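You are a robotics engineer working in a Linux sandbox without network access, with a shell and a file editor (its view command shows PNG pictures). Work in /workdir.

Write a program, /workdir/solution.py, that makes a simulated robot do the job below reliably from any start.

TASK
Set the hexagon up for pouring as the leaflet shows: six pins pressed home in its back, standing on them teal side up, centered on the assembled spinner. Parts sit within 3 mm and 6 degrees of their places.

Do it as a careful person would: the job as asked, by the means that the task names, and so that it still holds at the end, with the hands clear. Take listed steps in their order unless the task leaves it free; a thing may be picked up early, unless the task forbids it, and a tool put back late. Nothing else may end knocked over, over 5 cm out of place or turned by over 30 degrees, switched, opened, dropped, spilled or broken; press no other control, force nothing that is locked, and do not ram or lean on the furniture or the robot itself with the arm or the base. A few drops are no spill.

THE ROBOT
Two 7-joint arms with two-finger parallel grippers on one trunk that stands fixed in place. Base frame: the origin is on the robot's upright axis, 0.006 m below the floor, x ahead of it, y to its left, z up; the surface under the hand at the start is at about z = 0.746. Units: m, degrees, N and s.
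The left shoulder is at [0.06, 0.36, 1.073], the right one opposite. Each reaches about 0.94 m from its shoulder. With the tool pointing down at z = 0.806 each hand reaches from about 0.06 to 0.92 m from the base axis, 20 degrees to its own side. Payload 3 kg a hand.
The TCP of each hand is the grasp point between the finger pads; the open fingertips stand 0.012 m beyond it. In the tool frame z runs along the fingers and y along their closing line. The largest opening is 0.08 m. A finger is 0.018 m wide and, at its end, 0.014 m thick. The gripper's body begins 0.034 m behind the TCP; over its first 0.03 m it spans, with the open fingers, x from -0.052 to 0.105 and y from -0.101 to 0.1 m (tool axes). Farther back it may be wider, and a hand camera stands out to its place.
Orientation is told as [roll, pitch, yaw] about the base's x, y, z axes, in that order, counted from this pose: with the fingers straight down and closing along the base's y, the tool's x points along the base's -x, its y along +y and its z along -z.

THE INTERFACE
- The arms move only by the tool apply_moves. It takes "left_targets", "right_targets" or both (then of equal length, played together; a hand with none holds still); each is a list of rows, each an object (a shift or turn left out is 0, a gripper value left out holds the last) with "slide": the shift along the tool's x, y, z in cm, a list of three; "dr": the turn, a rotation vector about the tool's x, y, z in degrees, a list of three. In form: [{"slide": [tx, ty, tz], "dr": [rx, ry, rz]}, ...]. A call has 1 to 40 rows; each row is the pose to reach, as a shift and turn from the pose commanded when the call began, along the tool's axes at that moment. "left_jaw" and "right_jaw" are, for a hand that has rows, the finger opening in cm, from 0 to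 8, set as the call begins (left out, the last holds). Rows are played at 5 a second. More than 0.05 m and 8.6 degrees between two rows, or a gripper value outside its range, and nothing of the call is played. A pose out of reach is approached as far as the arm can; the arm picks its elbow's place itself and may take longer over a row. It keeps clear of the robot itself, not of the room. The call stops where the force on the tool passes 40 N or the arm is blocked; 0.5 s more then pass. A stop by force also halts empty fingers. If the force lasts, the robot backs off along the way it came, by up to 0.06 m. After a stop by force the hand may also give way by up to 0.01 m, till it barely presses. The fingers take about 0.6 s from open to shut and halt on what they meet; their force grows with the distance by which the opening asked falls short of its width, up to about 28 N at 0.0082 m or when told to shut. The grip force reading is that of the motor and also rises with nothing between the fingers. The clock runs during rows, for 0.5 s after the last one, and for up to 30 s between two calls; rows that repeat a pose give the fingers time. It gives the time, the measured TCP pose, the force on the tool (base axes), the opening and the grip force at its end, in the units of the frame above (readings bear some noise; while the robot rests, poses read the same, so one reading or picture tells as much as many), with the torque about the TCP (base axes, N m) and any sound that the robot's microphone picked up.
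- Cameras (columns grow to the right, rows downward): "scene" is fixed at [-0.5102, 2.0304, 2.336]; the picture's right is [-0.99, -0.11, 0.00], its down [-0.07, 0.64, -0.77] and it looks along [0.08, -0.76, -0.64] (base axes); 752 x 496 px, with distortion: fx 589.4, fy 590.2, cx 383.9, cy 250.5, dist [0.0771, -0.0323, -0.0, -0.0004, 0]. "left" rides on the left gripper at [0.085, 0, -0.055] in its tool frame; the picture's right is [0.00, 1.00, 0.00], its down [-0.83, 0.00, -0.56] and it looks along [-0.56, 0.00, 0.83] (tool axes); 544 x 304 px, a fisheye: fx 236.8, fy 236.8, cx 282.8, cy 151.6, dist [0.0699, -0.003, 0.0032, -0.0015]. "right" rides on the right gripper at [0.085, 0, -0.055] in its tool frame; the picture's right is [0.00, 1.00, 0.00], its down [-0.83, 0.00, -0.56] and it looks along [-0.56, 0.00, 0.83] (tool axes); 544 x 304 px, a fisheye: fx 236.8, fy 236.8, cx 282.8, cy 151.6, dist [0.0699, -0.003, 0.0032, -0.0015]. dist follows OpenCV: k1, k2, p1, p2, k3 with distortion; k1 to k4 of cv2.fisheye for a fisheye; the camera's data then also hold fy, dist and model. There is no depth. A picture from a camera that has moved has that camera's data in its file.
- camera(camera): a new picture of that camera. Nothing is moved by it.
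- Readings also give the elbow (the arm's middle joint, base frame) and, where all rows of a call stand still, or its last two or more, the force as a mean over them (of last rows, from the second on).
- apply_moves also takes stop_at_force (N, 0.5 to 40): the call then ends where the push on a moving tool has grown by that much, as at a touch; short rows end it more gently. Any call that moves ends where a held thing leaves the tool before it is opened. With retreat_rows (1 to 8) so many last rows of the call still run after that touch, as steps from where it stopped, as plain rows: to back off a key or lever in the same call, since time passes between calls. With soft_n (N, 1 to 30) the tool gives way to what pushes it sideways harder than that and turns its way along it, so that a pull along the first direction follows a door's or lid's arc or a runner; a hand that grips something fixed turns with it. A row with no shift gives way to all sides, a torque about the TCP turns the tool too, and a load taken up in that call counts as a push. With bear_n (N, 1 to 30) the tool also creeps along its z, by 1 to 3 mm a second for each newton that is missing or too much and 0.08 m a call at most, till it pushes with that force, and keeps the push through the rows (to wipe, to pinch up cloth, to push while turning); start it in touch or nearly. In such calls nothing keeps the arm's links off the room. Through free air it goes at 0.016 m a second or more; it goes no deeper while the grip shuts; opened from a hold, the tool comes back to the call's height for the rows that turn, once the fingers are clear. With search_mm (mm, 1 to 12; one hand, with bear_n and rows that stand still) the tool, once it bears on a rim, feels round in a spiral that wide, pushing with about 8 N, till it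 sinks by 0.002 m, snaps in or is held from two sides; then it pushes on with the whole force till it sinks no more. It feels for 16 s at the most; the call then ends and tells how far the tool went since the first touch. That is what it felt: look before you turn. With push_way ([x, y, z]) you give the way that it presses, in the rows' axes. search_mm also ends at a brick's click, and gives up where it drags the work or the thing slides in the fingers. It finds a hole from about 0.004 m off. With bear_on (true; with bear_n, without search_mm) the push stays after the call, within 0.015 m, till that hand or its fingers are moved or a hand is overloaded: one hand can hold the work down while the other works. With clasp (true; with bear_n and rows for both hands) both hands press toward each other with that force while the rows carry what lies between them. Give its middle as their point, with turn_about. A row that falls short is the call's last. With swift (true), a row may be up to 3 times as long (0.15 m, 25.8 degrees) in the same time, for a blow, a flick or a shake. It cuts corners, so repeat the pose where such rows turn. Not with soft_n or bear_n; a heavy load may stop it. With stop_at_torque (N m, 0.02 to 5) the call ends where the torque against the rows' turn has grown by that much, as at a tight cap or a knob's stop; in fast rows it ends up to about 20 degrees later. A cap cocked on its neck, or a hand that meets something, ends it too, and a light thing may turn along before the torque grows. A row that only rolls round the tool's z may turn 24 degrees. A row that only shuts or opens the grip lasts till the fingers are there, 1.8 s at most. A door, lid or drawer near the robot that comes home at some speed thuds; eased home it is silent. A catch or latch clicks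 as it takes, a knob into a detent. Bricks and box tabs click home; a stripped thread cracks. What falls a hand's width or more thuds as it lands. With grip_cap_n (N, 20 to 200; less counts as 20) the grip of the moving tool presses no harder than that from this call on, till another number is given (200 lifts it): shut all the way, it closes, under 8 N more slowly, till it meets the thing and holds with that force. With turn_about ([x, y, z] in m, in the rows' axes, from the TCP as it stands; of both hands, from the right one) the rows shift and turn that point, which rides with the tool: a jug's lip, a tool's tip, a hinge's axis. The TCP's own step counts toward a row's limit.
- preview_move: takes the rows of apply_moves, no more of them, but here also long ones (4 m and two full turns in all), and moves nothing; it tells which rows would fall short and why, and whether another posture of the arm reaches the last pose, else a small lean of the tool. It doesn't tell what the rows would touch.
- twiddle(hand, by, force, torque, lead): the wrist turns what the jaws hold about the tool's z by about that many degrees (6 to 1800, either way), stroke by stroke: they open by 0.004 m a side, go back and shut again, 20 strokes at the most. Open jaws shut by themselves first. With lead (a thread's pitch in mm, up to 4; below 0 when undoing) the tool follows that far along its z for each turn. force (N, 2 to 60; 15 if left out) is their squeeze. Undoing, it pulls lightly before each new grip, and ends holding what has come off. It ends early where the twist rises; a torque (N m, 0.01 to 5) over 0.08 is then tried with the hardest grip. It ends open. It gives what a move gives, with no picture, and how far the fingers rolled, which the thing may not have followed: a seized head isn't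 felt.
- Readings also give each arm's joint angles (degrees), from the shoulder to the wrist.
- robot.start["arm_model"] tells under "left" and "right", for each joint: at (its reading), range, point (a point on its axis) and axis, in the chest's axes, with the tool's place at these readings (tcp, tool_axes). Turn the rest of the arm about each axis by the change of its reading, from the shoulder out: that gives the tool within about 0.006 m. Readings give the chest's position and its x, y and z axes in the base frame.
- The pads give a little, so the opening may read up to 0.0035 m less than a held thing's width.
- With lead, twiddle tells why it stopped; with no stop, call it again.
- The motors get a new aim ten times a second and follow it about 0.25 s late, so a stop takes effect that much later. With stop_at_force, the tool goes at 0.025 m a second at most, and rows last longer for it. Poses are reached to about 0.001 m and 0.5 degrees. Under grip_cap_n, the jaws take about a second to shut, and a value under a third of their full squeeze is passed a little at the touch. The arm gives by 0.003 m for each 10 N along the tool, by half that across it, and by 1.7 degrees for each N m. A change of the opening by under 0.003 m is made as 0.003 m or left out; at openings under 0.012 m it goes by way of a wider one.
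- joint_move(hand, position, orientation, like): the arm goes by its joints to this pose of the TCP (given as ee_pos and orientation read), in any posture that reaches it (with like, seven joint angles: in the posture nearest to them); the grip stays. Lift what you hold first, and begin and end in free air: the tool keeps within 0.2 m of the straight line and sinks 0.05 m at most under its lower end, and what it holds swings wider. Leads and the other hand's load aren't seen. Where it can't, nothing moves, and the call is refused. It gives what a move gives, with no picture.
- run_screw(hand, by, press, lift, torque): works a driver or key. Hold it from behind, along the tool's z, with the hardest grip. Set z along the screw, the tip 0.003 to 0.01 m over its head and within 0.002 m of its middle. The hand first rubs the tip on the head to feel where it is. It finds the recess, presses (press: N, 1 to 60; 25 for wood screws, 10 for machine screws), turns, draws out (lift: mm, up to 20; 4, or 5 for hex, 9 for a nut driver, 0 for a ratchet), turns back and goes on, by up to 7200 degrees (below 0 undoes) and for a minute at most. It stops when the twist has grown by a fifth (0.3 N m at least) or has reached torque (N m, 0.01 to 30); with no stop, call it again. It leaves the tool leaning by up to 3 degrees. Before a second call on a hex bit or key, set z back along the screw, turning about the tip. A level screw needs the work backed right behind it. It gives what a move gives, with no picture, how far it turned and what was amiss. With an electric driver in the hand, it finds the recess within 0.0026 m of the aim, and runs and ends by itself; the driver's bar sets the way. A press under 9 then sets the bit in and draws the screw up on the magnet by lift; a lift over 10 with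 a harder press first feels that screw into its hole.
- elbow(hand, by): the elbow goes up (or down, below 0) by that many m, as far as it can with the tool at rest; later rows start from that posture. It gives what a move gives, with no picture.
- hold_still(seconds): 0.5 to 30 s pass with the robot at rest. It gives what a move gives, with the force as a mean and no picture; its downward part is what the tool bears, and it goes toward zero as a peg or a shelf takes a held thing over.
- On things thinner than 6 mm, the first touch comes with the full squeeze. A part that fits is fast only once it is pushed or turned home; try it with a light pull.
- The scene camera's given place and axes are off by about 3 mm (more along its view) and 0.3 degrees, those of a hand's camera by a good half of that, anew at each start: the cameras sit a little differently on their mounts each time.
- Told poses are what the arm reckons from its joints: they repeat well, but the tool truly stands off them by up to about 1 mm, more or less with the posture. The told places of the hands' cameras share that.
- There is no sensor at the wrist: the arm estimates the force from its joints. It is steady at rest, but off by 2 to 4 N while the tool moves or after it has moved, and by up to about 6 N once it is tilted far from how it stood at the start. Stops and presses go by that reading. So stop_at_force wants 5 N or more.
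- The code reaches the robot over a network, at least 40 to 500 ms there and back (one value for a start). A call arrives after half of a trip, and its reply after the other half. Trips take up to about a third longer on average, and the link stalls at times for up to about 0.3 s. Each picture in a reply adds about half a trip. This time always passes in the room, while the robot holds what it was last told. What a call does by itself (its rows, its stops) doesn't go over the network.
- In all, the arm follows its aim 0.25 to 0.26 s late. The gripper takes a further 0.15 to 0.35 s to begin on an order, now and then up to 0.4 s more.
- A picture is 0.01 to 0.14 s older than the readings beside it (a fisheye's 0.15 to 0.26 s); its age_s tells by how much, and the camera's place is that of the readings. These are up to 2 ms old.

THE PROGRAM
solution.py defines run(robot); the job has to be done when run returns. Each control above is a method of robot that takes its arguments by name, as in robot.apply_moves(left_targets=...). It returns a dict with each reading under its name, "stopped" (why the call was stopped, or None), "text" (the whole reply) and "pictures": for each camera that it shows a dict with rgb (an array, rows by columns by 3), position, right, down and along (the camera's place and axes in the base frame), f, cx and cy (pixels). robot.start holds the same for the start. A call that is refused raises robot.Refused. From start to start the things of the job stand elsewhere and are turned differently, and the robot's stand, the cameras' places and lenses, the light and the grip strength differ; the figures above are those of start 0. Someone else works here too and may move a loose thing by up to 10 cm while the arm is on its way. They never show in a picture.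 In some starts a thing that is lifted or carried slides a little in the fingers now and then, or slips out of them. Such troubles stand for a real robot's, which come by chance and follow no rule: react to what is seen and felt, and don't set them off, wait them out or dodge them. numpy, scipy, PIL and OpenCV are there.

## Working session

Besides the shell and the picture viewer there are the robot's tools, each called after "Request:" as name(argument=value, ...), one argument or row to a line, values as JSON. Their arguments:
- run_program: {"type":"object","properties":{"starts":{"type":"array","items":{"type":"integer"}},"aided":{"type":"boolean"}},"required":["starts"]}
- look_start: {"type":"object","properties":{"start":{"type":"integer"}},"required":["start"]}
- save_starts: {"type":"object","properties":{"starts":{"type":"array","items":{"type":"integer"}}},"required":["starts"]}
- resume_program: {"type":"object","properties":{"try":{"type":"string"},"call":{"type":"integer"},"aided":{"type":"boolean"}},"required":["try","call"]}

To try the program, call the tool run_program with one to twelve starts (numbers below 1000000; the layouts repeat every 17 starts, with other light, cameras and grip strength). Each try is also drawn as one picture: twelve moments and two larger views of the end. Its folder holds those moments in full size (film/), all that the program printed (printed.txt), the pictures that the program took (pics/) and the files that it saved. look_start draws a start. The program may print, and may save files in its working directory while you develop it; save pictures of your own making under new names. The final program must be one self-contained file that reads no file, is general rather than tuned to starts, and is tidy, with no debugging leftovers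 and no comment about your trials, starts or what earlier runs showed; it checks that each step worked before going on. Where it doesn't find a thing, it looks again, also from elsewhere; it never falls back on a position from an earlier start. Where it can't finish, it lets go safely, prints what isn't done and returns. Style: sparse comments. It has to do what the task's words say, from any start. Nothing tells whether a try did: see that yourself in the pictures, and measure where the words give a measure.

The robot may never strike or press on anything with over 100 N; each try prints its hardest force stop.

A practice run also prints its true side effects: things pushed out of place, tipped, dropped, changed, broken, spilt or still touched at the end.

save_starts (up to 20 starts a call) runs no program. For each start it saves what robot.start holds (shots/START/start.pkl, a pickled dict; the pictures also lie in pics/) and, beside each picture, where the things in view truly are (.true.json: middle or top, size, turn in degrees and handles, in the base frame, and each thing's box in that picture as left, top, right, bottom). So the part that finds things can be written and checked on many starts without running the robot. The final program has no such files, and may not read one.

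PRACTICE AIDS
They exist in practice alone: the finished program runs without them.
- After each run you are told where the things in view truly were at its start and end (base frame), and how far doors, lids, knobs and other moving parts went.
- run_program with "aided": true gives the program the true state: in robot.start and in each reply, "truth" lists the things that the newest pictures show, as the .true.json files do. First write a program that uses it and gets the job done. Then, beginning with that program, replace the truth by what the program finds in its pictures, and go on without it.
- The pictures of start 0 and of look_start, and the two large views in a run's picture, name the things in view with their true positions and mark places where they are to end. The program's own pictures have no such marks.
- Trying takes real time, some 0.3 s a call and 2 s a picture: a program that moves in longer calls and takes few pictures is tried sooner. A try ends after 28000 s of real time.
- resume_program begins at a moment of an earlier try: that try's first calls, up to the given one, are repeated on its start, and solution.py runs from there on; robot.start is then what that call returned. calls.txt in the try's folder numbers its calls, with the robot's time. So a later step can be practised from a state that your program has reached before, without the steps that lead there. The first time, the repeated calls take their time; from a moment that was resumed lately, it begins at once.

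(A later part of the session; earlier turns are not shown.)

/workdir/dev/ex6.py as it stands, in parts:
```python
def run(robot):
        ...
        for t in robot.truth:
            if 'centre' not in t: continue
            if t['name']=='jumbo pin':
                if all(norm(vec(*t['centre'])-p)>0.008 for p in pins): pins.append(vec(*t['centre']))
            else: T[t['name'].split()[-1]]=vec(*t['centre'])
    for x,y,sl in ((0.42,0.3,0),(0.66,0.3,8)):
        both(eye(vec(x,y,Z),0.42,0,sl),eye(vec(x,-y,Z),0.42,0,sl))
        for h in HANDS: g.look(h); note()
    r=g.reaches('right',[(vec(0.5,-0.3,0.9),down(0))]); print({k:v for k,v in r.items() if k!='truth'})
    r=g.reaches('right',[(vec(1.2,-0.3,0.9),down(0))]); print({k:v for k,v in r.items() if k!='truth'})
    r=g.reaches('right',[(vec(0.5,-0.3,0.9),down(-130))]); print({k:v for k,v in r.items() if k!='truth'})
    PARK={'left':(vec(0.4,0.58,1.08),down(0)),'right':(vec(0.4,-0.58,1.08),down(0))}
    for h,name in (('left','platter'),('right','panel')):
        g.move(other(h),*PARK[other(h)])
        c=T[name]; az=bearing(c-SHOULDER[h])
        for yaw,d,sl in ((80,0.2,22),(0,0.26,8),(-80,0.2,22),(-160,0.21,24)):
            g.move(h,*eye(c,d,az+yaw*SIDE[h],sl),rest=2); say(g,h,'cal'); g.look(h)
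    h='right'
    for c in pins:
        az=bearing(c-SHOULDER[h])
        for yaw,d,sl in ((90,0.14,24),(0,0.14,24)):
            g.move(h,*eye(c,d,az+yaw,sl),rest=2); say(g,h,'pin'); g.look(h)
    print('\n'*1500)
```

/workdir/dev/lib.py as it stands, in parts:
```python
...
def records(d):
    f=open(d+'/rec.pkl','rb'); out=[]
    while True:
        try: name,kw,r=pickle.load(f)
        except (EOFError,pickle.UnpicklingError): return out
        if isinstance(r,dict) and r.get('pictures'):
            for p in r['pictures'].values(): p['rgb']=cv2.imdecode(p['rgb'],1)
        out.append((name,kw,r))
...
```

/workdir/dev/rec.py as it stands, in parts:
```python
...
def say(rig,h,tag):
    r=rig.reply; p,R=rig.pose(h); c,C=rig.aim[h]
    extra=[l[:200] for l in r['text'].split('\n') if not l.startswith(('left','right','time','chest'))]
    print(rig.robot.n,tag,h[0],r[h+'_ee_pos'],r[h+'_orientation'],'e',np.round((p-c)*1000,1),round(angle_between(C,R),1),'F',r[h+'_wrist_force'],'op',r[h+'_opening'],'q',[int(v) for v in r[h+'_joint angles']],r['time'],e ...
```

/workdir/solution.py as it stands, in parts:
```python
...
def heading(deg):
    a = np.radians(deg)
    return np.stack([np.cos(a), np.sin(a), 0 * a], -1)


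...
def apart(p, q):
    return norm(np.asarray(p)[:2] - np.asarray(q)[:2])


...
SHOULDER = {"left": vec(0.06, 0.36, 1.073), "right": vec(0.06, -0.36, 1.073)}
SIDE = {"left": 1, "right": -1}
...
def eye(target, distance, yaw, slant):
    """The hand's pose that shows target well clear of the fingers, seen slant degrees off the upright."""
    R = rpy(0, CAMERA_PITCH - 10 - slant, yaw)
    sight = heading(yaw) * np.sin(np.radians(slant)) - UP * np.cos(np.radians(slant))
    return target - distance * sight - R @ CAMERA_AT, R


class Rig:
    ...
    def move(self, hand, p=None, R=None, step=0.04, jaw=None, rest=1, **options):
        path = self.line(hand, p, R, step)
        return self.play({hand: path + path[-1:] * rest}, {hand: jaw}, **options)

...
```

View /workdir/m.png

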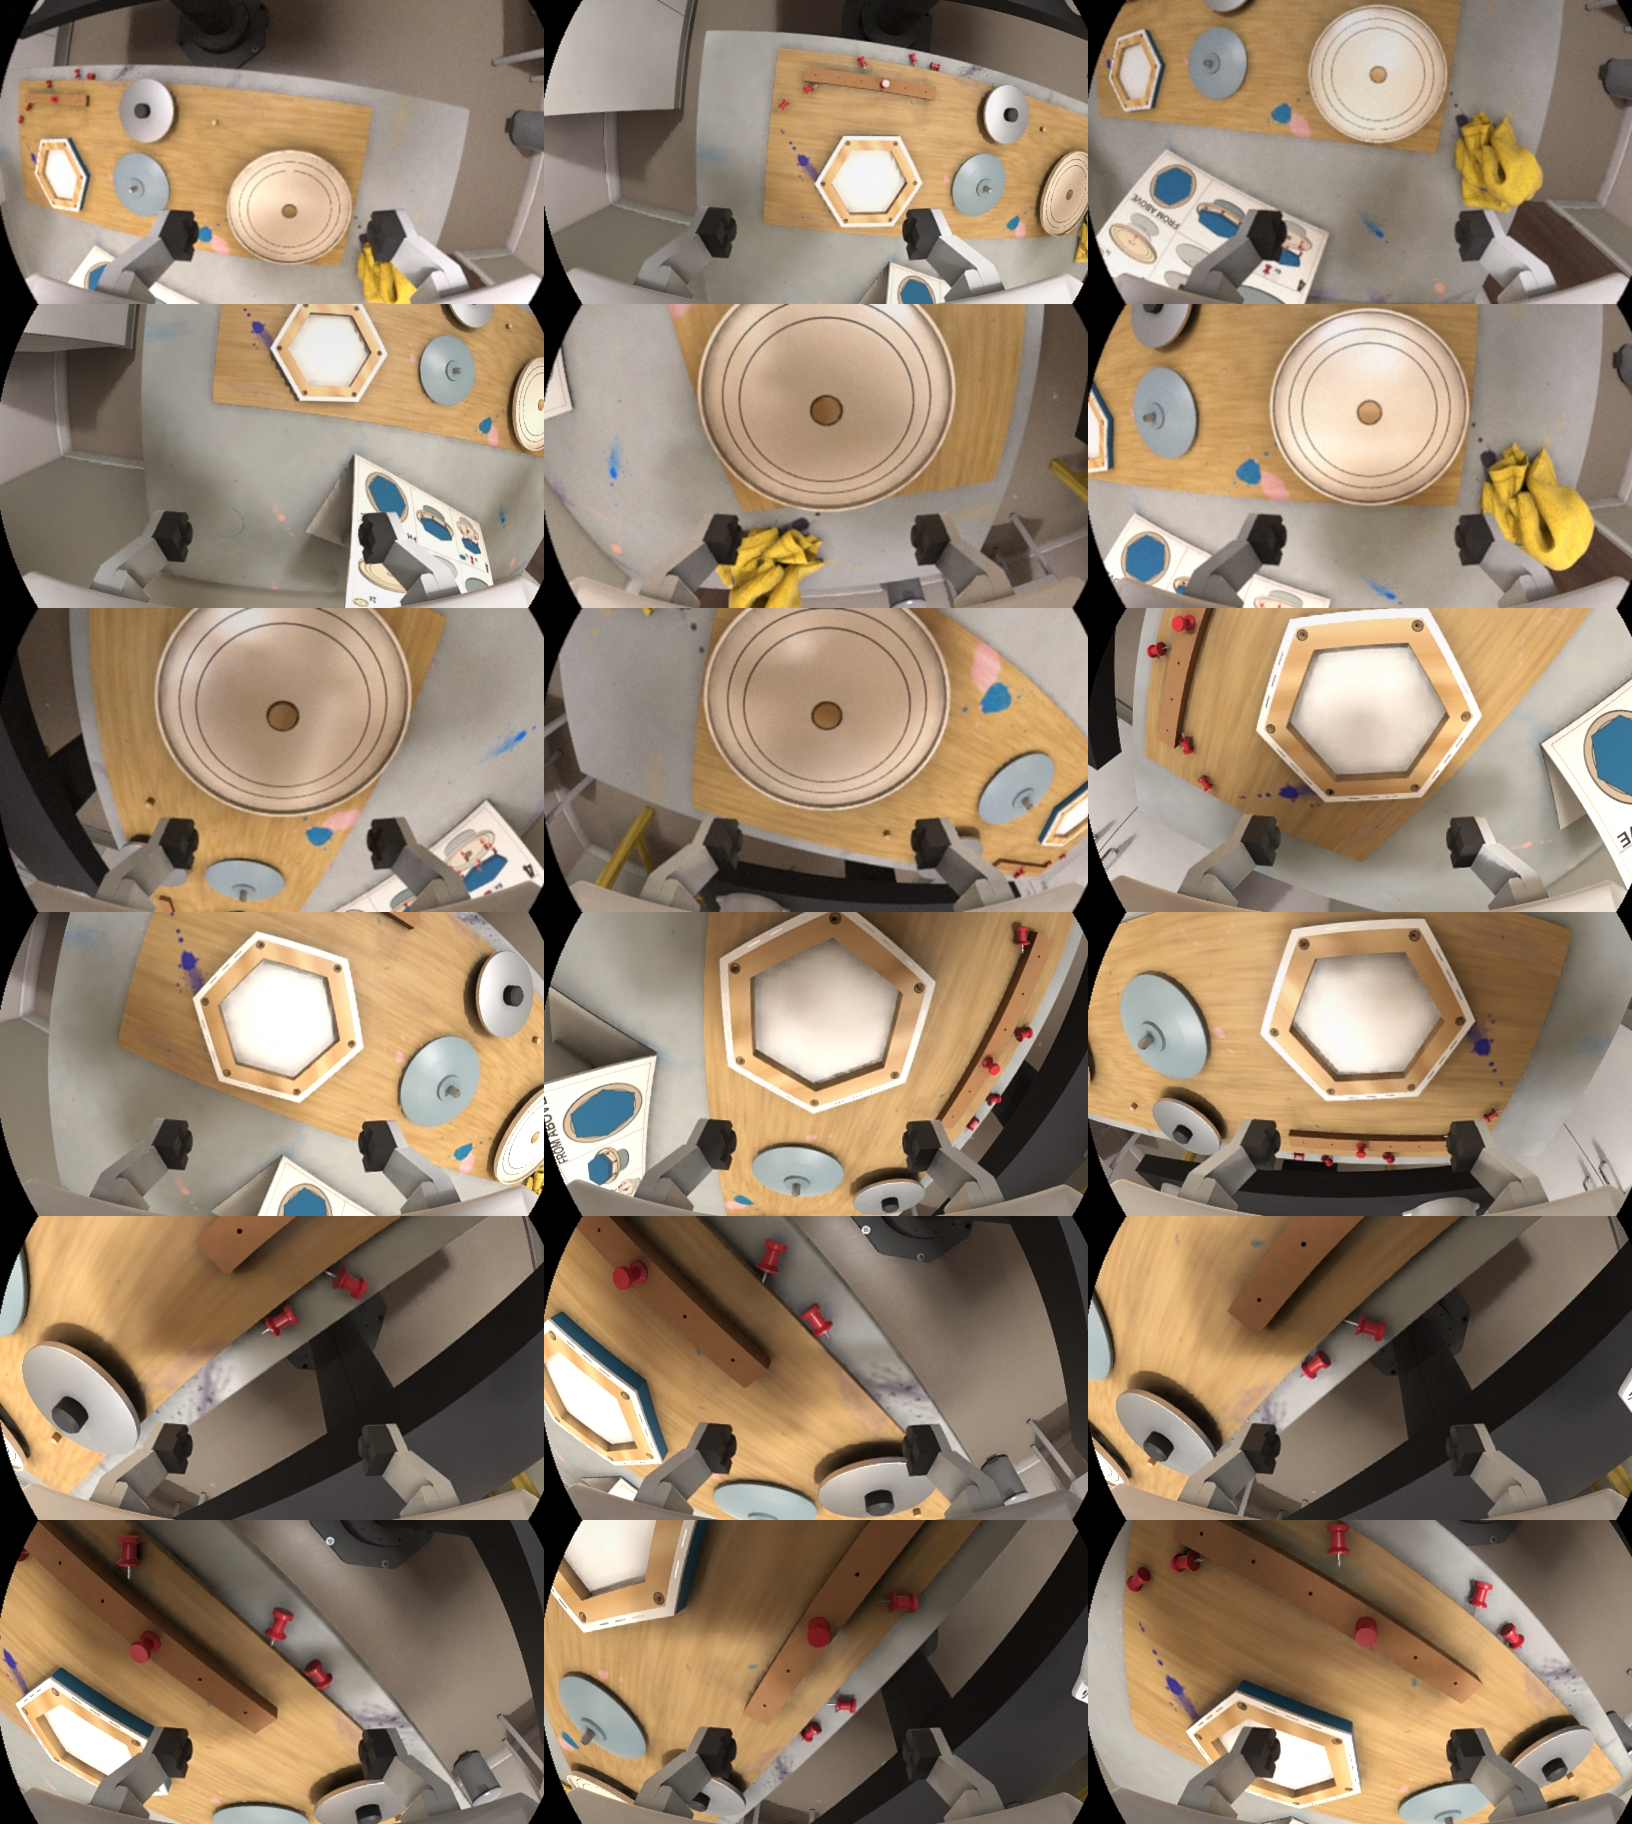

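```bash
cd /workdir && cat >> dev/rec.py <<'EOF'
import builtins as _b
_logf=open('log.txt','w') if __name__!='__offline__' else None
def print(*a,**k): _b.print(*a,**k,file=_logf,flush=True)
EOF
python3 - <<'EOF'
s=open('/workdir/dev/ex6.py').read()
s=s.replace("""    h='right'
    for c in pins:
""","""    h='right'
    for c in sorted(pins,key=lambda c:c[1]):
        if h=='right' and apart(c,SHOULDER['left'])<0.62:
            g.move(h,*PARK[h]); h='left'
""").replace("az+yaw,sl),rest=2); say(g,h,'pin')","az-yaw*SIDE[h],sl),rest=2); say(g,h,'pin')").replace("    print('\\n'*1500)\n","").replace("(90,0.14,24),(0,0.14,24)","(70,0.13,24),(-20,0.13,24)")
s='\n'.join(l for l in s.split('\n') if 'g.reaches' not in l)
s=s.replace("((80,0.2,22),(0,0.26,8),(-80,0.2,22),(-160,0.21,24))","((80,0.21,30),(0,0.26,10),(-80,0.21,30),(-160,0.22,30))").replace("*eye(c,d,az+yaw*SIDE[h],sl)","*eye(c-0.025*heading(az+yaw*SIDE[h]),d,az+yaw*SIDE[h],sl-6)")
open('/workdir/dev/ex6.py','w').write(s)
EOF
cat src/*.py dev/rec.py dev/ex6.py > solution.py
```

```text
(no output)
```

Request:
run_program(
  starts=[18,20,26,27,29,31,32,33],
  aided=true,
)

```text
start 18: the program ran to its end; ended at 111 s after 49 calls; force stops 0; side effects: none; picture: runs/010_start18/film.png
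truly, at the start (base frame, m): spinner foot middle [0.532, 0.108, 0.757], turned 16.0 degrees; small turntable disc middle [0.473, 0.274, 0.758], turned -83.0 degrees; round drip platter middle [0.591, 0.434, 0.758], turned -83.0 degrees; small hexagon panel middle [0.735, -0.141, 0.746], turned -8.0 degrees; jumbo pin middle [0.437, -0.032, 0.737], turned 158.0 degrees; jumbo pin middle [0.539, -0.066, 0.744], turned 100.0 degrees; jumbo pin middle [0.473, -0.111, 0.744], turned 143.0 degrees; jumbo pin middle [0.532, -0.136, 0.744], turned 130.0 degrees; jumbo pin middle [0.555, -0.192, 0.744], turned 87.0 degrees; jumbo pin middle [0.504, -0.257, 0.744], turned 26.0 degrees; spinner kit board middle [0.588, 0.142, 0.744], turned -83.0 degrees
truly, at the end (base frame, m): spinner foot middle [0.532, 0.108, 0.757], turned 16.0 degrees; small turntable disc middle [0.473, 0.274, 0.758], turned -83.0 degrees; round drip platter middle [0.591, 0.434, 0.758], turned -83.0 degrees; small hexagon panel middle [0.735, -0.141, 0.746], turned -8.0 degrees; jumbo pin middle [0.437, -0.032, 0.737], turned 158.0 degrees; jumbo pin middle [0.539, -0.066, 0.744], turned 100.0 degrees; jumbo pin middle [0.473, -0.111, 0.744], turned 143.0 degrees; jumbo pin middle [0.532, -0.136, 0.744], turned 130.0 degrees; jumbo pin middle [0.555, -0.192, 0.744], turned 87.0 degrees; jumbo pin middle [0.504, -0.257, 0.744], turned 26.0 degrees; spinner kit board middle [0.588, 0.142, 0.744], turned -83.0 degrees

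start 20: the program ran to its end; ended at 116 s after 49 calls; force stops 0; side effects: none; picture: runs/010_start20/film.png
truly, at the start (base frame, m): spinner foot middle [0.544, 0.206, 0.77], turned -99.0 degrees; small turntable disc middle [0.336, 0.246, 0.77], turned -170.0 degrees; round drip platter middle [0.452, 0.485, 0.771], turned -76.0 degrees; small hexagon panel middle [0.628, -0.011, 0.758], turned -44.0 degrees; jumbo pin middle [0.435, 0.129, 0.756], turned -124.0 degrees; jumbo pin middle [0.463, -0.026, 0.756], turned -44.0 degrees; jumbo pin middle [0.403, -0.076, 0.756], turned -157.0 degrees; jumbo pin middle [0.436, -0.102, 0.764], turned 104.0 degrees; jumbo pin middle [0.405, -0.129, 0.756], turned 97.0 degrees; jumbo pin middle [0.403, -0.23, 0.748], turned -166.0 degrees; spinner kit board middle [0.486, 0.189, 0.756], turned -76.0 degrees; spinner leaflet middle [0.858, 0.2, 0.875], turned -78.0 degrees
truly, at the end (base frame, m): spinner foot middle [0.544, 0.206, 0.77], turned -99.0 degrees; small turntable disc middle [0.336, 0.246, 0.77], turned -170.0 degrees; round drip platter middle [0.452, 0.485, 0.771], turned -76.0 degrees; small hexagon panel middle [0.628, -0.011, 0.758], turned -44.0 degrees; jumbo pin middle [0.435, 0.129, 0.756], turned -124.0 degrees; jumbo pin middle [0.463, -0.026, 0.756], turned -44.0 degrees; jumbo pin middle [0.403, -0.076, 0.756], turned -157.0 degrees; jumbo pin middle [0.436, -0.102, 0.764], turned 104.0 degrees; jumbo pin middle [0.405, -0.129, 0.756], turned 97.0 degrees; jumbo pin middle [0.403, -0.23, 0.748], turned -166.0 degrees; spinner kit board middle [0.486, 0.189, 0.756], turned -76.0 degrees; spinner leaflet middle [0.858, 0.2, 0.875], turned -78.0 degrees

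start 26: the program ran to its end; ended at 125 s after 49 calls; force stops 0; side effects: none; picture: runs/010_start26/film.png
truly, at the start (base frame, m): spinner foot middle [0.734, 0.123, 0.773], turned 175.0 degrees; small turntable disc middle [0.558, 0.147, 0.774], turned -21.0 degrees; round drip platter middle [0.741, 0.32, 0.774], turned -96.0 degrees; small hexagon panel middle [0.717, -0.234, 0.762], turned 15.0 degrees; jumbo pin middle [0.568, 0.017, 0.76], turned -26.0 degrees; jumbo pin middle [0.69, -0.044, 0.76], turned -30.0 degrees; jumbo pin middle [0.482, -0.16, 0.758], turned -169.0 degrees; jumbo pin middle [0.553, -0.232, 0.76], turned -179.0 degrees; jumbo pin middle [0.496, -0.249, 0.76], turned -119.0 degrees; jumbo pin middle [0.562, -0.275, 0.76], turned -165.0 degrees; spinner kit board middle [0.674, 0.039, 0.76], turned -96.0 degrees
truly, at the end (base frame, m): spinner foot middle [0.734, 0.123, 0.773], turned 175.0 degrees; small turntable disc middle [0.558, 0.147, 0.774], turned -21.0 degrees; round drip platter middle [0.741, 0.32, 0.774], turned -96.0 degrees; small hexagon panel middle [0.717, -0.234, 0.762], turned 15.0 degrees; jumbo pin middle [0.568, 0.017, 0.76], turned -26.0 degrees; jumbo pin middle [0.69, -0.044, 0.76], turned -30.0 degrees; jumbo pin middle [0.482, -0.16, 0.758], turned -169.0 degrees; jumbo pin middle [0.553, -0.232, 0.76], turned -179.0 degrees; jumbo pin middle [0.496, -0.249, 0.76], turned -119.0 degrees; jumbo pin middle [0.562, -0.275, 0.76], turned -165.0 degrees; spinner kit board middle [0.674, 0.039, 0.76], turned -96.0 degrees; spinner leaflet middle [1.034, 0.018, 0.879], turned -90.0 degrees

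start 27: the program ran to its end; ended at 102 s after 49 calls; force stops 1, the hardest at 80 N; side effects: none; picture: runs/010_start27/film.png
truly, at the start (base frame, m): spinner foot middle [0.687, 0.17, 0.776], turned -5.0 degrees; small turntable disc middle [0.503, 0.355, 0.776], turned -78.0 degrees; round drip platter middle [0.605, 0.522, 0.777], turned -78.0 degrees; small hexagon panel middle [0.759, -0.093, 0.764], turned -1.0 degrees; jumbo pin middle [0.553, 0.143, 0.763], turned -137.0 degrees; jumbo pin middle [0.616, 0.048, 0.763], turned 2.0 degrees; jumbo pin middle [0.507, -0.011, 0.756], turned 166.0 degrees; jumbo pin middle [0.599, -0.045, 0.763], turned -80.0 degrees; jumbo pin middle [0.606, -0.097, 0.763], turned -171.0 degrees; jumbo pin middle [0.563, -0.169, 0.763], turned -13.0 degrees; spinner kit board middle [0.628, 0.234, 0.763], turned -78.0 degrees
truly, at the end (base frame, m): spinner foot middle [0.687, 0.17, 0.776], turned -5.0 degrees; small turntable disc middle [0.503, 0.355, 0.776], turned -78.0 degrees; round drip platter middle [0.605, 0.522, 0.777], turned -78.0 degrees; small hexagon panel middle [0.759, -0.093, 0.764], turned -1.0 degrees; jumbo pin middle [0.554, 0.142, 0.763], turned -57.0 degrees; jumbo pin middle [0.616, 0.047, 0.763], turned -79.0 degrees; jumbo pin middle [0.507, -0.011, 0.756], turned 166.0 degrees; jumbo pin middle [0.6, -0.045, 0.763], turned -1.0 degrees; jumbo pin middle [0.607, -0.098, 0.763], turned -91.0 degrees; jumbo pin middle [0.563, -0.168, 0.763], turned 68.0 degrees; spinner kit board middle [0.628, 0.234, 0.763], turned -78.0 degrees; spinner leaflet middle [0.941, 0.293, 0.882], turned -75.0 degrees

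start 29: the program ran to its end; ended at 99 s after 49 calls; force stops 0; side effects: none; picture: runs/010_start29/film.png
truly, at the start (base frame, m): spinner foot middle [0.672, -0.059, 0.775], turned -119.0 degrees; small turntable disc middle [0.511, 0.006, 0.776], turned 93.0 degrees; round drip platter middle [0.72, 0.276, 0.776], turned -98.0 degrees; small hexagon panel middle [0.648, -0.383, 0.763], turned 85.0 degrees; jumbo pin middle [0.479, 0.142, 0.759], turned 71.0 degrees; jumbo pin middle [0.658, -0.238, 0.761], turned 20.0 degrees; jumbo pin middle [0.514, -0.242, 0.761], turned 14.0 degrees; jumbo pin middle [0.524, -0.273, 0.761], turned 81.0 degrees; jumbo pin middle [0.474, -0.33, 0.77], turned 82.0 degrees; jumbo pin middle [0.449, -0.322, 0.761], turned -152.0 degrees; spinner kit board middle [0.64, -0.025, 0.761], turned -98.0 degrees
truly, at the end (base frame, m): spinner foot middle [0.672, -0.059, 0.775], turned -119.0 degrees; small turntable disc middle [0.511, 0.006, 0.776], turned 93.0 degrees; round drip platter middle [0.72, 0.276, 0.776], turned -98.0 degrees; small hexagon panel middle [0.648, -0.383, 0.763], turned 85.0 degrees; jumbo pin middle [0.479, 0.142, 0.759], turned 71.0 degrees; jumbo pin middle [0.658, -0.238, 0.761], turned 20.0 degrees; jumbo pin middle [0.514, -0.242, 0.761], turned 14.0 degrees; jumbo pin middle [0.524, -0.273, 0.761], turned 81.0 degrees; jumbo pin middle [0.474, -0.33, 0.77], turned 82.0 degrees; jumbo pin middle [0.449, -0.322, 0.761], turned -152.0 degrees; spinner kit board middle [0.64, -0.025, 0.761], turned -98.0 degrees

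start 31: the program ran to its end; ended at 98 s after 48 calls; force stops 1, the hardest at 40 N; side effects: spin pin1 on the floor; picture: runs/010_start31/film.png
truly, at the start (base frame, m): spinner foot middle [0.684, 0.138, 0.763], turned -83.0 degrees; small turntable disc middle [0.521, 0.066, 0.763], turned -38.0 degrees; round drip platter middle [0.649, 0.431, 0.764], turned -83.0 degrees; small hexagon panel middle [0.789, -0.162, 0.751], turned 15.0 degrees; jumbo pin middle [0.726, 0.022, 0.749], turned -14.0 degrees; jumbo pin middle [0.507, -0.074, 0.747], turned -162.0 degrees; jumbo pin middle [0.555, -0.112, 0.757], turned 97.0 degrees; jumbo pin middle [0.601, -0.14, 0.749], turned -109.0 degrees; jumbo pin middle [0.55, -0.229, 0.749], turned 172.0 degrees; jumbo pin middle [0.612, -0.248, 0.749], turned -84.0 degrees; spinner kit board middle [0.646, 0.133, 0.749], turned -83.0 degrees
truly, at the end (base frame, m): spinner foot middle [0.654, 0.152, 0.763], turned -86.0 degrees; small turntable disc middle [0.488, 0.089, 0.763], turned -40.0 degrees; round drip platter middle [0.635, 0.446, 0.764], turned -86.0 degrees; small hexagon panel middle [0.744, -0.153, 0.751], turned 12.0 degrees; jumbo pin middle [0.689, 0.034, 0.749], turned -92.0 degrees; jumbo pin middle [0.513, -0.092, 0.757], turned 94.0 degrees; jumbo pin middle [0.558, -0.123, 0.749], turned -106.0 degrees; jumbo pin middle [0.498, -0.208, 0.749], turned 178.0 degrees; jumbo pin middle [0.564, -0.231, 0.749], turned -92.0 degrees; spinner kit board middle [0.616, 0.149, 0.749], turned -86.0 degrees; spinner leaflet middle [0.955, 0.219, 0.868], turned -84.0 degrees

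start 32: the program ran to its end; ended at 114 s after 49 calls; force stops 0; side effects: none; picture: runs/010_start32/film.png
truly, at the start (base frame, m): spinner foot middle [0.575, 0.201, 0.771], turned 11.0 degrees; small turntable disc middle [0.4, 0.29, 0.772], turned -84.0 degrees; round drip platter middle [0.519, 0.45, 0.772], turned -84.0 degrees; small hexagon panel middle [0.569, -0.066, 0.759], turned 31.0 degrees; jumbo pin middle [0.314, 0.208, 0.75], turned -107.0 degrees; jumbo pin middle [0.387, 0.133, 0.758], turned 26.0 degrees; jumbo pin middle [0.406, -0.111, 0.758], turned 7.0 degrees; jumbo pin middle [0.396, -0.143, 0.758], turned 67.0 degrees; jumbo pin middle [0.414, -0.189, 0.758], turned 153.0 degrees; jumbo pin middle [0.491, -0.252, 0.758], turned 113.0 degrees; spinner kit board middle [0.514, 0.156, 0.758], turned -84.0 degrees; rumpled yellow t-shirt middle [0.628, 0.723, 0.78], its own corners (two of the hem, then the upper outer ends) [[0.62, 0.802, 0.745], [0.638, 0.731, 0.746], [0.542, 0.666, 0.745], [0.705, 0.787, 0.745]], the middle of its top edge [0.625, 0.64, 0.749], 19% lying open
truly, at the end (base frame, m): spinner foot middle [0.575, 0.201, 0.771], turned 11.0 degrees; small turntable disc middle [0.4, 0.29, 0.772], turned -84.0 degrees; round drip platter middle [0.519, 0.45, 0.772], turned -84.0 degrees; small hexagon panel middle [0.569, -0.066, 0.759], turned 31.0 degrees; jumbo pin middle [0.314, 0.208, 0.75], turned -107.0 degrees; jumbo pin middle [0.387, 0.133, 0.758], turned 26.0 degrees; jumbo pin middle [0.406, -0.111, 0.758], turned 7.0 degrees; jumbo pin middle [0.396, -0.143, 0.758], turned 67.0 degrees; jumbo pin middle [0.414, -0.189, 0.758], turned 153.0 degrees; jumbo pin middle [0.491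, -0.252, 0.758], turned 113.0 degrees; spinner kit board middle [0.514, 0.156, 0.758], turned -84.0 degrees

start 33: the program ran to its end; ended at 107 s after 49 calls; force stops 0; side effects: none; picture: runs/010_start33/film.png
truly, at the start (base frame, m): spinner foot middle [0.37, 0.121, 0.767], turned 108.0 degrees; small turntable disc middle [0.345, 0.302, 0.768], turned -74.0 degrees; round drip platter middle [0.437, 0.484, 0.768], turned -74.0 degrees; small hexagon panel middle [0.667, -0.035, 0.755], turned 18.0 degrees; jumbo pin middle [0.324, 0.199, 0.754], turned 104.0 degrees; jumbo pin middle [0.495, 0.099, 0.754], turned -97.0 degrees; jumbo pin middle [0.399, -0.072, 0.754], turned -156.0 degrees; jumbo pin middle [0.482, -0.083, 0.754], turned -132.0 degrees; jumbo pin middle [0.454, -0.145, 0.762], turned 106.0 degrees; jumbo pin middle [0.551, -0.189, 0.754], turned -45.0 degrees; spinner kit board middle [0.483, 0.188, 0.754], turned -74.0 degrees; spinner leaflet middle [0.843, 0.297, 0.872], turned -72.0 degrees
truly, at the end (base frame, m): spinner foot middle [0.37, 0.121, 0.767], turned 108.0 degrees; small turntable disc middle [0.345, 0.302, 0.768], turned -74.0 degrees; round drip platter middle [0.437, 0.484, 0.768], turned -74.0 degrees; small hexagon panel middle [0.667, -0.035, 0.755], turned 18.0 degrees; jumbo pin middle [0.324, 0.199, 0.754], turned 104.0 degrees; jumbo pin middle [0.495, 0.099, 0.754], turned -97.0 degrees; jumbo pin middle [0.399, -0.072, 0.754], turned -156.0 degrees; jumbo pin middle [0.482, -0.083, 0.754], turned -132.0 degrees; jumbo pin middle [0.454, -0.145, 0.762], turned 106.0 degrees; jumbo pin middle [0.551, -0.189, 0.754], turned -45.0 degrees; spinner kit board middle [0.483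, 0.188, 0.754], turned -74.0 degrees
```

```bash
cd /workdir && grep -n -B1 -A2 stopped runs/010_start27/log.txt | cut -c1-330; echo; grep -n -B1 -A2 stopped runs/010_start31/log.txt | cut -c1-330; cat runs/010_start*/log.txt | awk '{for(i=1;i<=NF;i++) if($i=="F"){ if($(i-1)>1.0) print}}' | cut -c1-300 | head
```

```text
12-23 cal r [0.7759, -0.0969, 0.8977] [2.6, 11.0, 152.4] e [-12.8  -4.4 -11.9] 30.8 F [0.1, 0.2, -1.2] op 0.0799 q [5, 50, 24, 73, -33, 58, -113] 47.4 
13:25 stopped: stopped in row 16 (right hand): the force on the tool passed its limit at 80 N (the readings are from after the stop); the commanded pose is now the measured one
14:25 pin r [0.5709, -0.0401, 0.7775] [-9.9, 2.5, 61.9] e [0. 0. 0.] 0.0 F [1.9, -0.5, 4.6] op 0.0799 q [25, 36, 6, 114, -29, 29, -5] 51.3 ['stops so far: 1, the hardest at 80 N', 'stopped in row 16 (right hand): the force on the tool passed its limit at 80 N (the readings are from after the stop); the commanded pose is now the 
15-27 pin r [0.5945, -0.1686, 0.8261] [-0.2, 0.1, 0.9] e [-0.4 -0.  -0.3] 0.3 F [0.0, 1.6, 0.4] op 0.0799 q [15, 26, 4, 123, -3, 31, 21] 55.1 ['stops so far: 1, the hardest at 80 N']
16-29 pin r [0.6028, -0.0651, 0.8264] [-0.3, 0.5, 95.8] e [-0.   0.2  0. ] 0.4 F [-0.8, -0.8, 0.2] op 0.0799 q [7, 34, 22, 111, -21, 37, -53] 59.4 ['stops so far: 1, the hardest at 80 N']

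14-27 pin r [0.6237, -0.1602, 0.7684] [-1.5, -12.3, -42.5] e [-19.8  92.5 -44. ] 36.3 F [-1.3, 1.7, 0.8] op 0.0801 q [41, 38, -19, 117, 0, 22, 68] 56.3 
15:29 stopped: stopped in row 17 (right hand): the force on the tool passed its limit at 40 N (the readings are from after the stop); the commanded pose is now the measured one
16:29 pin r [0.5939, -0.0663, 0.7658] [-10.6, 0.5, 49.2] e [0. 0. 0.] 0.0 F [0.0, 0.5, 0.7] op 0.0801 q [29, 38, 0, 113, -23, 26, 0] 60.5 ['heard: thud, thud, thud', 'stops so far: 1, the hardest at 40 N', 'stopped in row 17 (right hand): the force on the tool passed its limit at 40 N (the readings are from after the stop); the 
17-31 pin r [0.5819, -0.2324, 0.8132] [-0.5, -0.1, -5.1] e [ 0.1 -0.6  0.8] 0.6 F [-0.7, 0.4, -0.2] op 0.0759 q [15, 24, -1, 129, 0, 26, 19] 64.0 ['stops so far: 1, the hardest at 40 N']
18-33 pin r [0.5998, -0.1095, 0.8119] [-0.3, 0.8, 91.9] e [-0.  -1.4 -0.5] 0.7 F [-1.6, -0.9, -0.4] op 0.0759 q [6, 32, 18, 116, -19, 33, -53] 68.4 ['stops so far: 1, the hardest at 40 N']
19 cal r [0.7635, -0.0813, 0.9262] [-6.4, 10.8, -9.6] e [-11.9   5.4 -16.1] 30.9 F [-0.9, 1.4, -0.1] op 0.0799 q [19, 70, 6, 25, -5, 96, 31] 39.0 
21 cal r [0.7438, -0.1083, 0.8849] [-10.2, 4.7, 71.8] e [-20.1   9.9 -15.6] 30.7 F [0.8, 0.1, -0.9] op 0.0799 q [12, 42, 11, 86, -23, 49, -36] 43.4 
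23 cal r [0.7759, -0.0969, 0.8977] [2.6, 11.0, 152.4] e [-12.8  -4.4 -11.9] 30.8 F [0.1, 0.2, -1.2] op 0.0799 q [5, 50, 24, 73, -33, 58, -113] 47.4 
19 cal r [0.7928, -0.1491, 0.9112] [-6.6, 9.3, -20.5] e [-13.2   8.3 -18.1] 36.2 F [-0.3, -1.2, 0.2] op 0.0801 q [15, 71, 0, 25, 0, 94, 36] 39.1 
21 cal r [0.7699, -0.1731, 0.869] [-11.9, 4.9, 60.5] e [-21.4  14.5 -18.5] 36.4 F [-0.9, 1.4, 0.5] op 0.0801 q [13, 44, 4, 84, -20, 48, -31] 43.7 
23 cal r [0.8037, -0.1681, 0.8825] [2.3, 12.6, 141.4] e [-14.9  -3.6 -14.1] 36.2 F [-1.2, 0.5, -0.2] op 0.0801 q [4, 51, 17, 72, -30, 56, -109] 47.7 
25 pin r [0.6255, -0.1188, 0.7667] [-12.4, 1.3, 46.8] e [  8.8  97.7 -45.7] 36.6 F [4.6, -8.9, 12.1] op 0.0784 q [26, 39, -2, 112, -23, 27, -1] 52.1 
27 pin r [0.6237, -0.1602, 0.7684] [-1.5, -12.3, -42.5] e [-19.8  92.5 -44. ] 36.3 F [-1.3, 1.7, 0.8] op 0.0801 q [41, 38, -19, 117, 0, 22, 68] 56.3 
```

View /workdir/runs/010_start31/film.png

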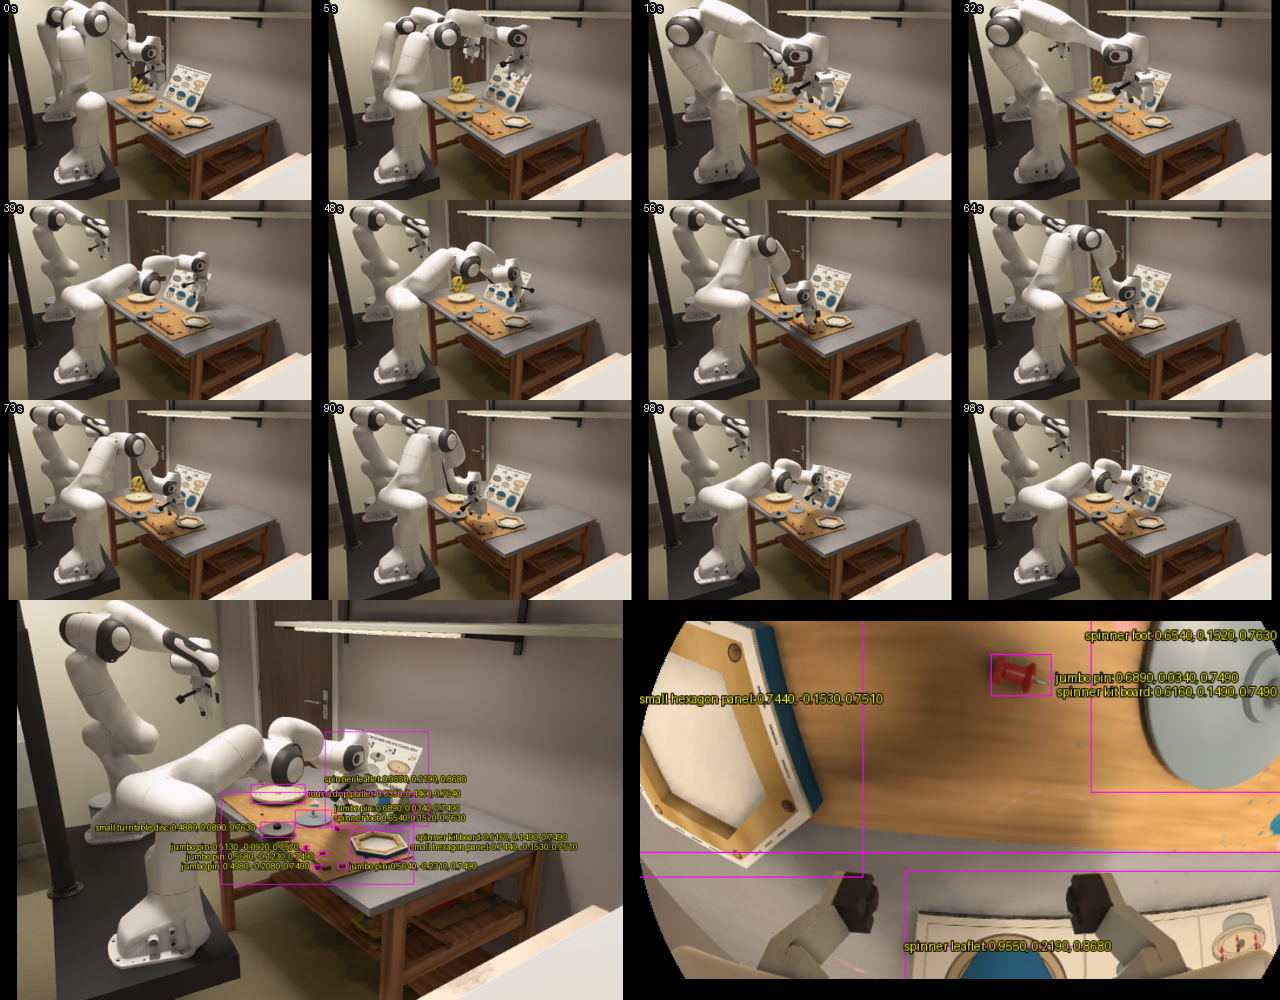

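```bash
cd /workdir && grep -h -E '^(16|17|19) ' runs/010_start31/log.txt runs/010_start27/log.txt | cut -c1-600; python3 - <<'EOF'
exec(open('/workdir/dev/lib.py').read())
R=records('runs/010_start31')
for n in (19,25):
    name,kw,r=R[n]; print(name,len(kw['right_targets'])); print(r['text']); print([k for k in r if not k.startswith(('left','right'))])
EOF
```

```text
17 cal r [0.7776, -0.1384, 0.8872] [0.1, 0.0, -64.9] e [-0.5  0.4 -0.3] 0.3 F [0.8, 0.2, -0.4] op 0.0801 q [19, 48, -4, 72, 3, 58, 80] 36.1 
19 cal r [0.7928, -0.1491, 0.9112] [-6.6, 9.3, -20.5] e [-13.2   8.3 -18.1] 36.2 F [-0.3, -1.2, 0.2] op 0.0801 q [15, 71, 0, 25, 0, 94, 36] 39.1 
17 cal r [0.7453, -0.071, 0.9006] [0.1, 0.2, -59.2] e [-0.5 -0.   0.1] 0.2 F [-0.5, 0.6, 0.3] op 0.0799 q [20, 45, 3, 75, -2, 59, 83] 35.9 
19 cal r [0.7635, -0.0813, 0.9262] [-6.4, 10.8, -9.6] e [-11.9   5.4 -16.1] 30.9 F [-0.9, 1.4, -0.1] op 0.0799 q [19, 70, 6, 25, -5, 96, 31] 39.0 
apply_moves 18
time: 39.1
left_ee_pos: [0.3997, 0.58, 1.0803]
left_orientation: [0.2, 0.1, 0.0]
left_wrist_force: [-0.5, 2.5, 1.6]
left_ft_torque: [-0.14, -0.08, 0.15]
left_opening: 0.0801
left_gripper_force: 0.1
left_joint angles: [-47.0, -26.2, 13.0, 143.3, 6.2, 62.4, -38.1]
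left_elbow: [0.0281, 0.298, 1.392]
right_ee_pos: [0.7928, -0.1491, 0.9112]
right_orientation: [-6.6, 9.3, -20.5]
right_wrist_force: [-0.3, -1.2, 0.2]
right_ft_torque: [0.28, -0.13, 0.01]
right_opening: 0.0801
right_gripper_force: 0.0
right_joint angles: [15.8, 71.5, 0.6, 25.3, -0.3, 94.6, 36.0]
right_elbow: [0.3732, -0.27, 1.095]
right hand out of reach, approached as far as the arm can: row 10 (row 10: the arm is stretched; short by 0.004 m and 6.0 degrees)
right joints allow a turn about the tool's z of: [80.0, -250.0]
chest position: [-0.0001, -0.0, 1.0731]
chest axes: [[1.0, -0.0001, 0.0], [0.0001, 1.0, -0.0001], [0.0, 0.0001, 1.0]]
['stopped', 'text', 'time', 'chest position', 'chest axes', 'truth', 'pictures']
apply_moves 17
time: 52.1
left_ee_pos: [0.3994, 0.5798, 1.0804]
left_orientation: [0.2, 0.1, 0.0]
left_wrist_force: [0.8, -0.4, 0.3]
left_mean force: [0.86, -0.26, 0.21]
left_ft_torque: [-0.16, 0.06, -0.08]
left_opening: 0.0801
left_gripper_force: 0.0
left_joint angles: [-46.9, -26.2, 13.0, 143.3, 6.2, 62.4, -38.1]
left_elbow: [0.0281, 0.298, 1.392]
right_ee_pos: [0.6255, -0.1188, 0.7667]
right_orientation: [-12.4, 1.3, 46.8]
right_wrist_force: [4.6, -8.9, 12.1]
right_mean force: [4.29, -8.63, 11.8]
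right_ft_torque: [0.26, 0.19, 0.13]
right_opening: 0.0784
right_gripper_force: 0.0
right_joint angles: [26.0, 39.0, -2.1, 112.3, -23.8, 27.2, -1.5]
right_elbow: [0.2982, -0.248, 1.267]
right joints allow a turn about the tool's z of: [170.0, -230.0]
chest position: [-0.0002, -0.0002, 1.0731]
chest axes: [[1.0, 0.0, 0.0001], [0.0, 1.0, 0.0001], [-0.0001, -0.0001, 1.0]]
['stopped', 'text', 'time', 'chest position', 'chest axes', 'truth', 'pictures']
```

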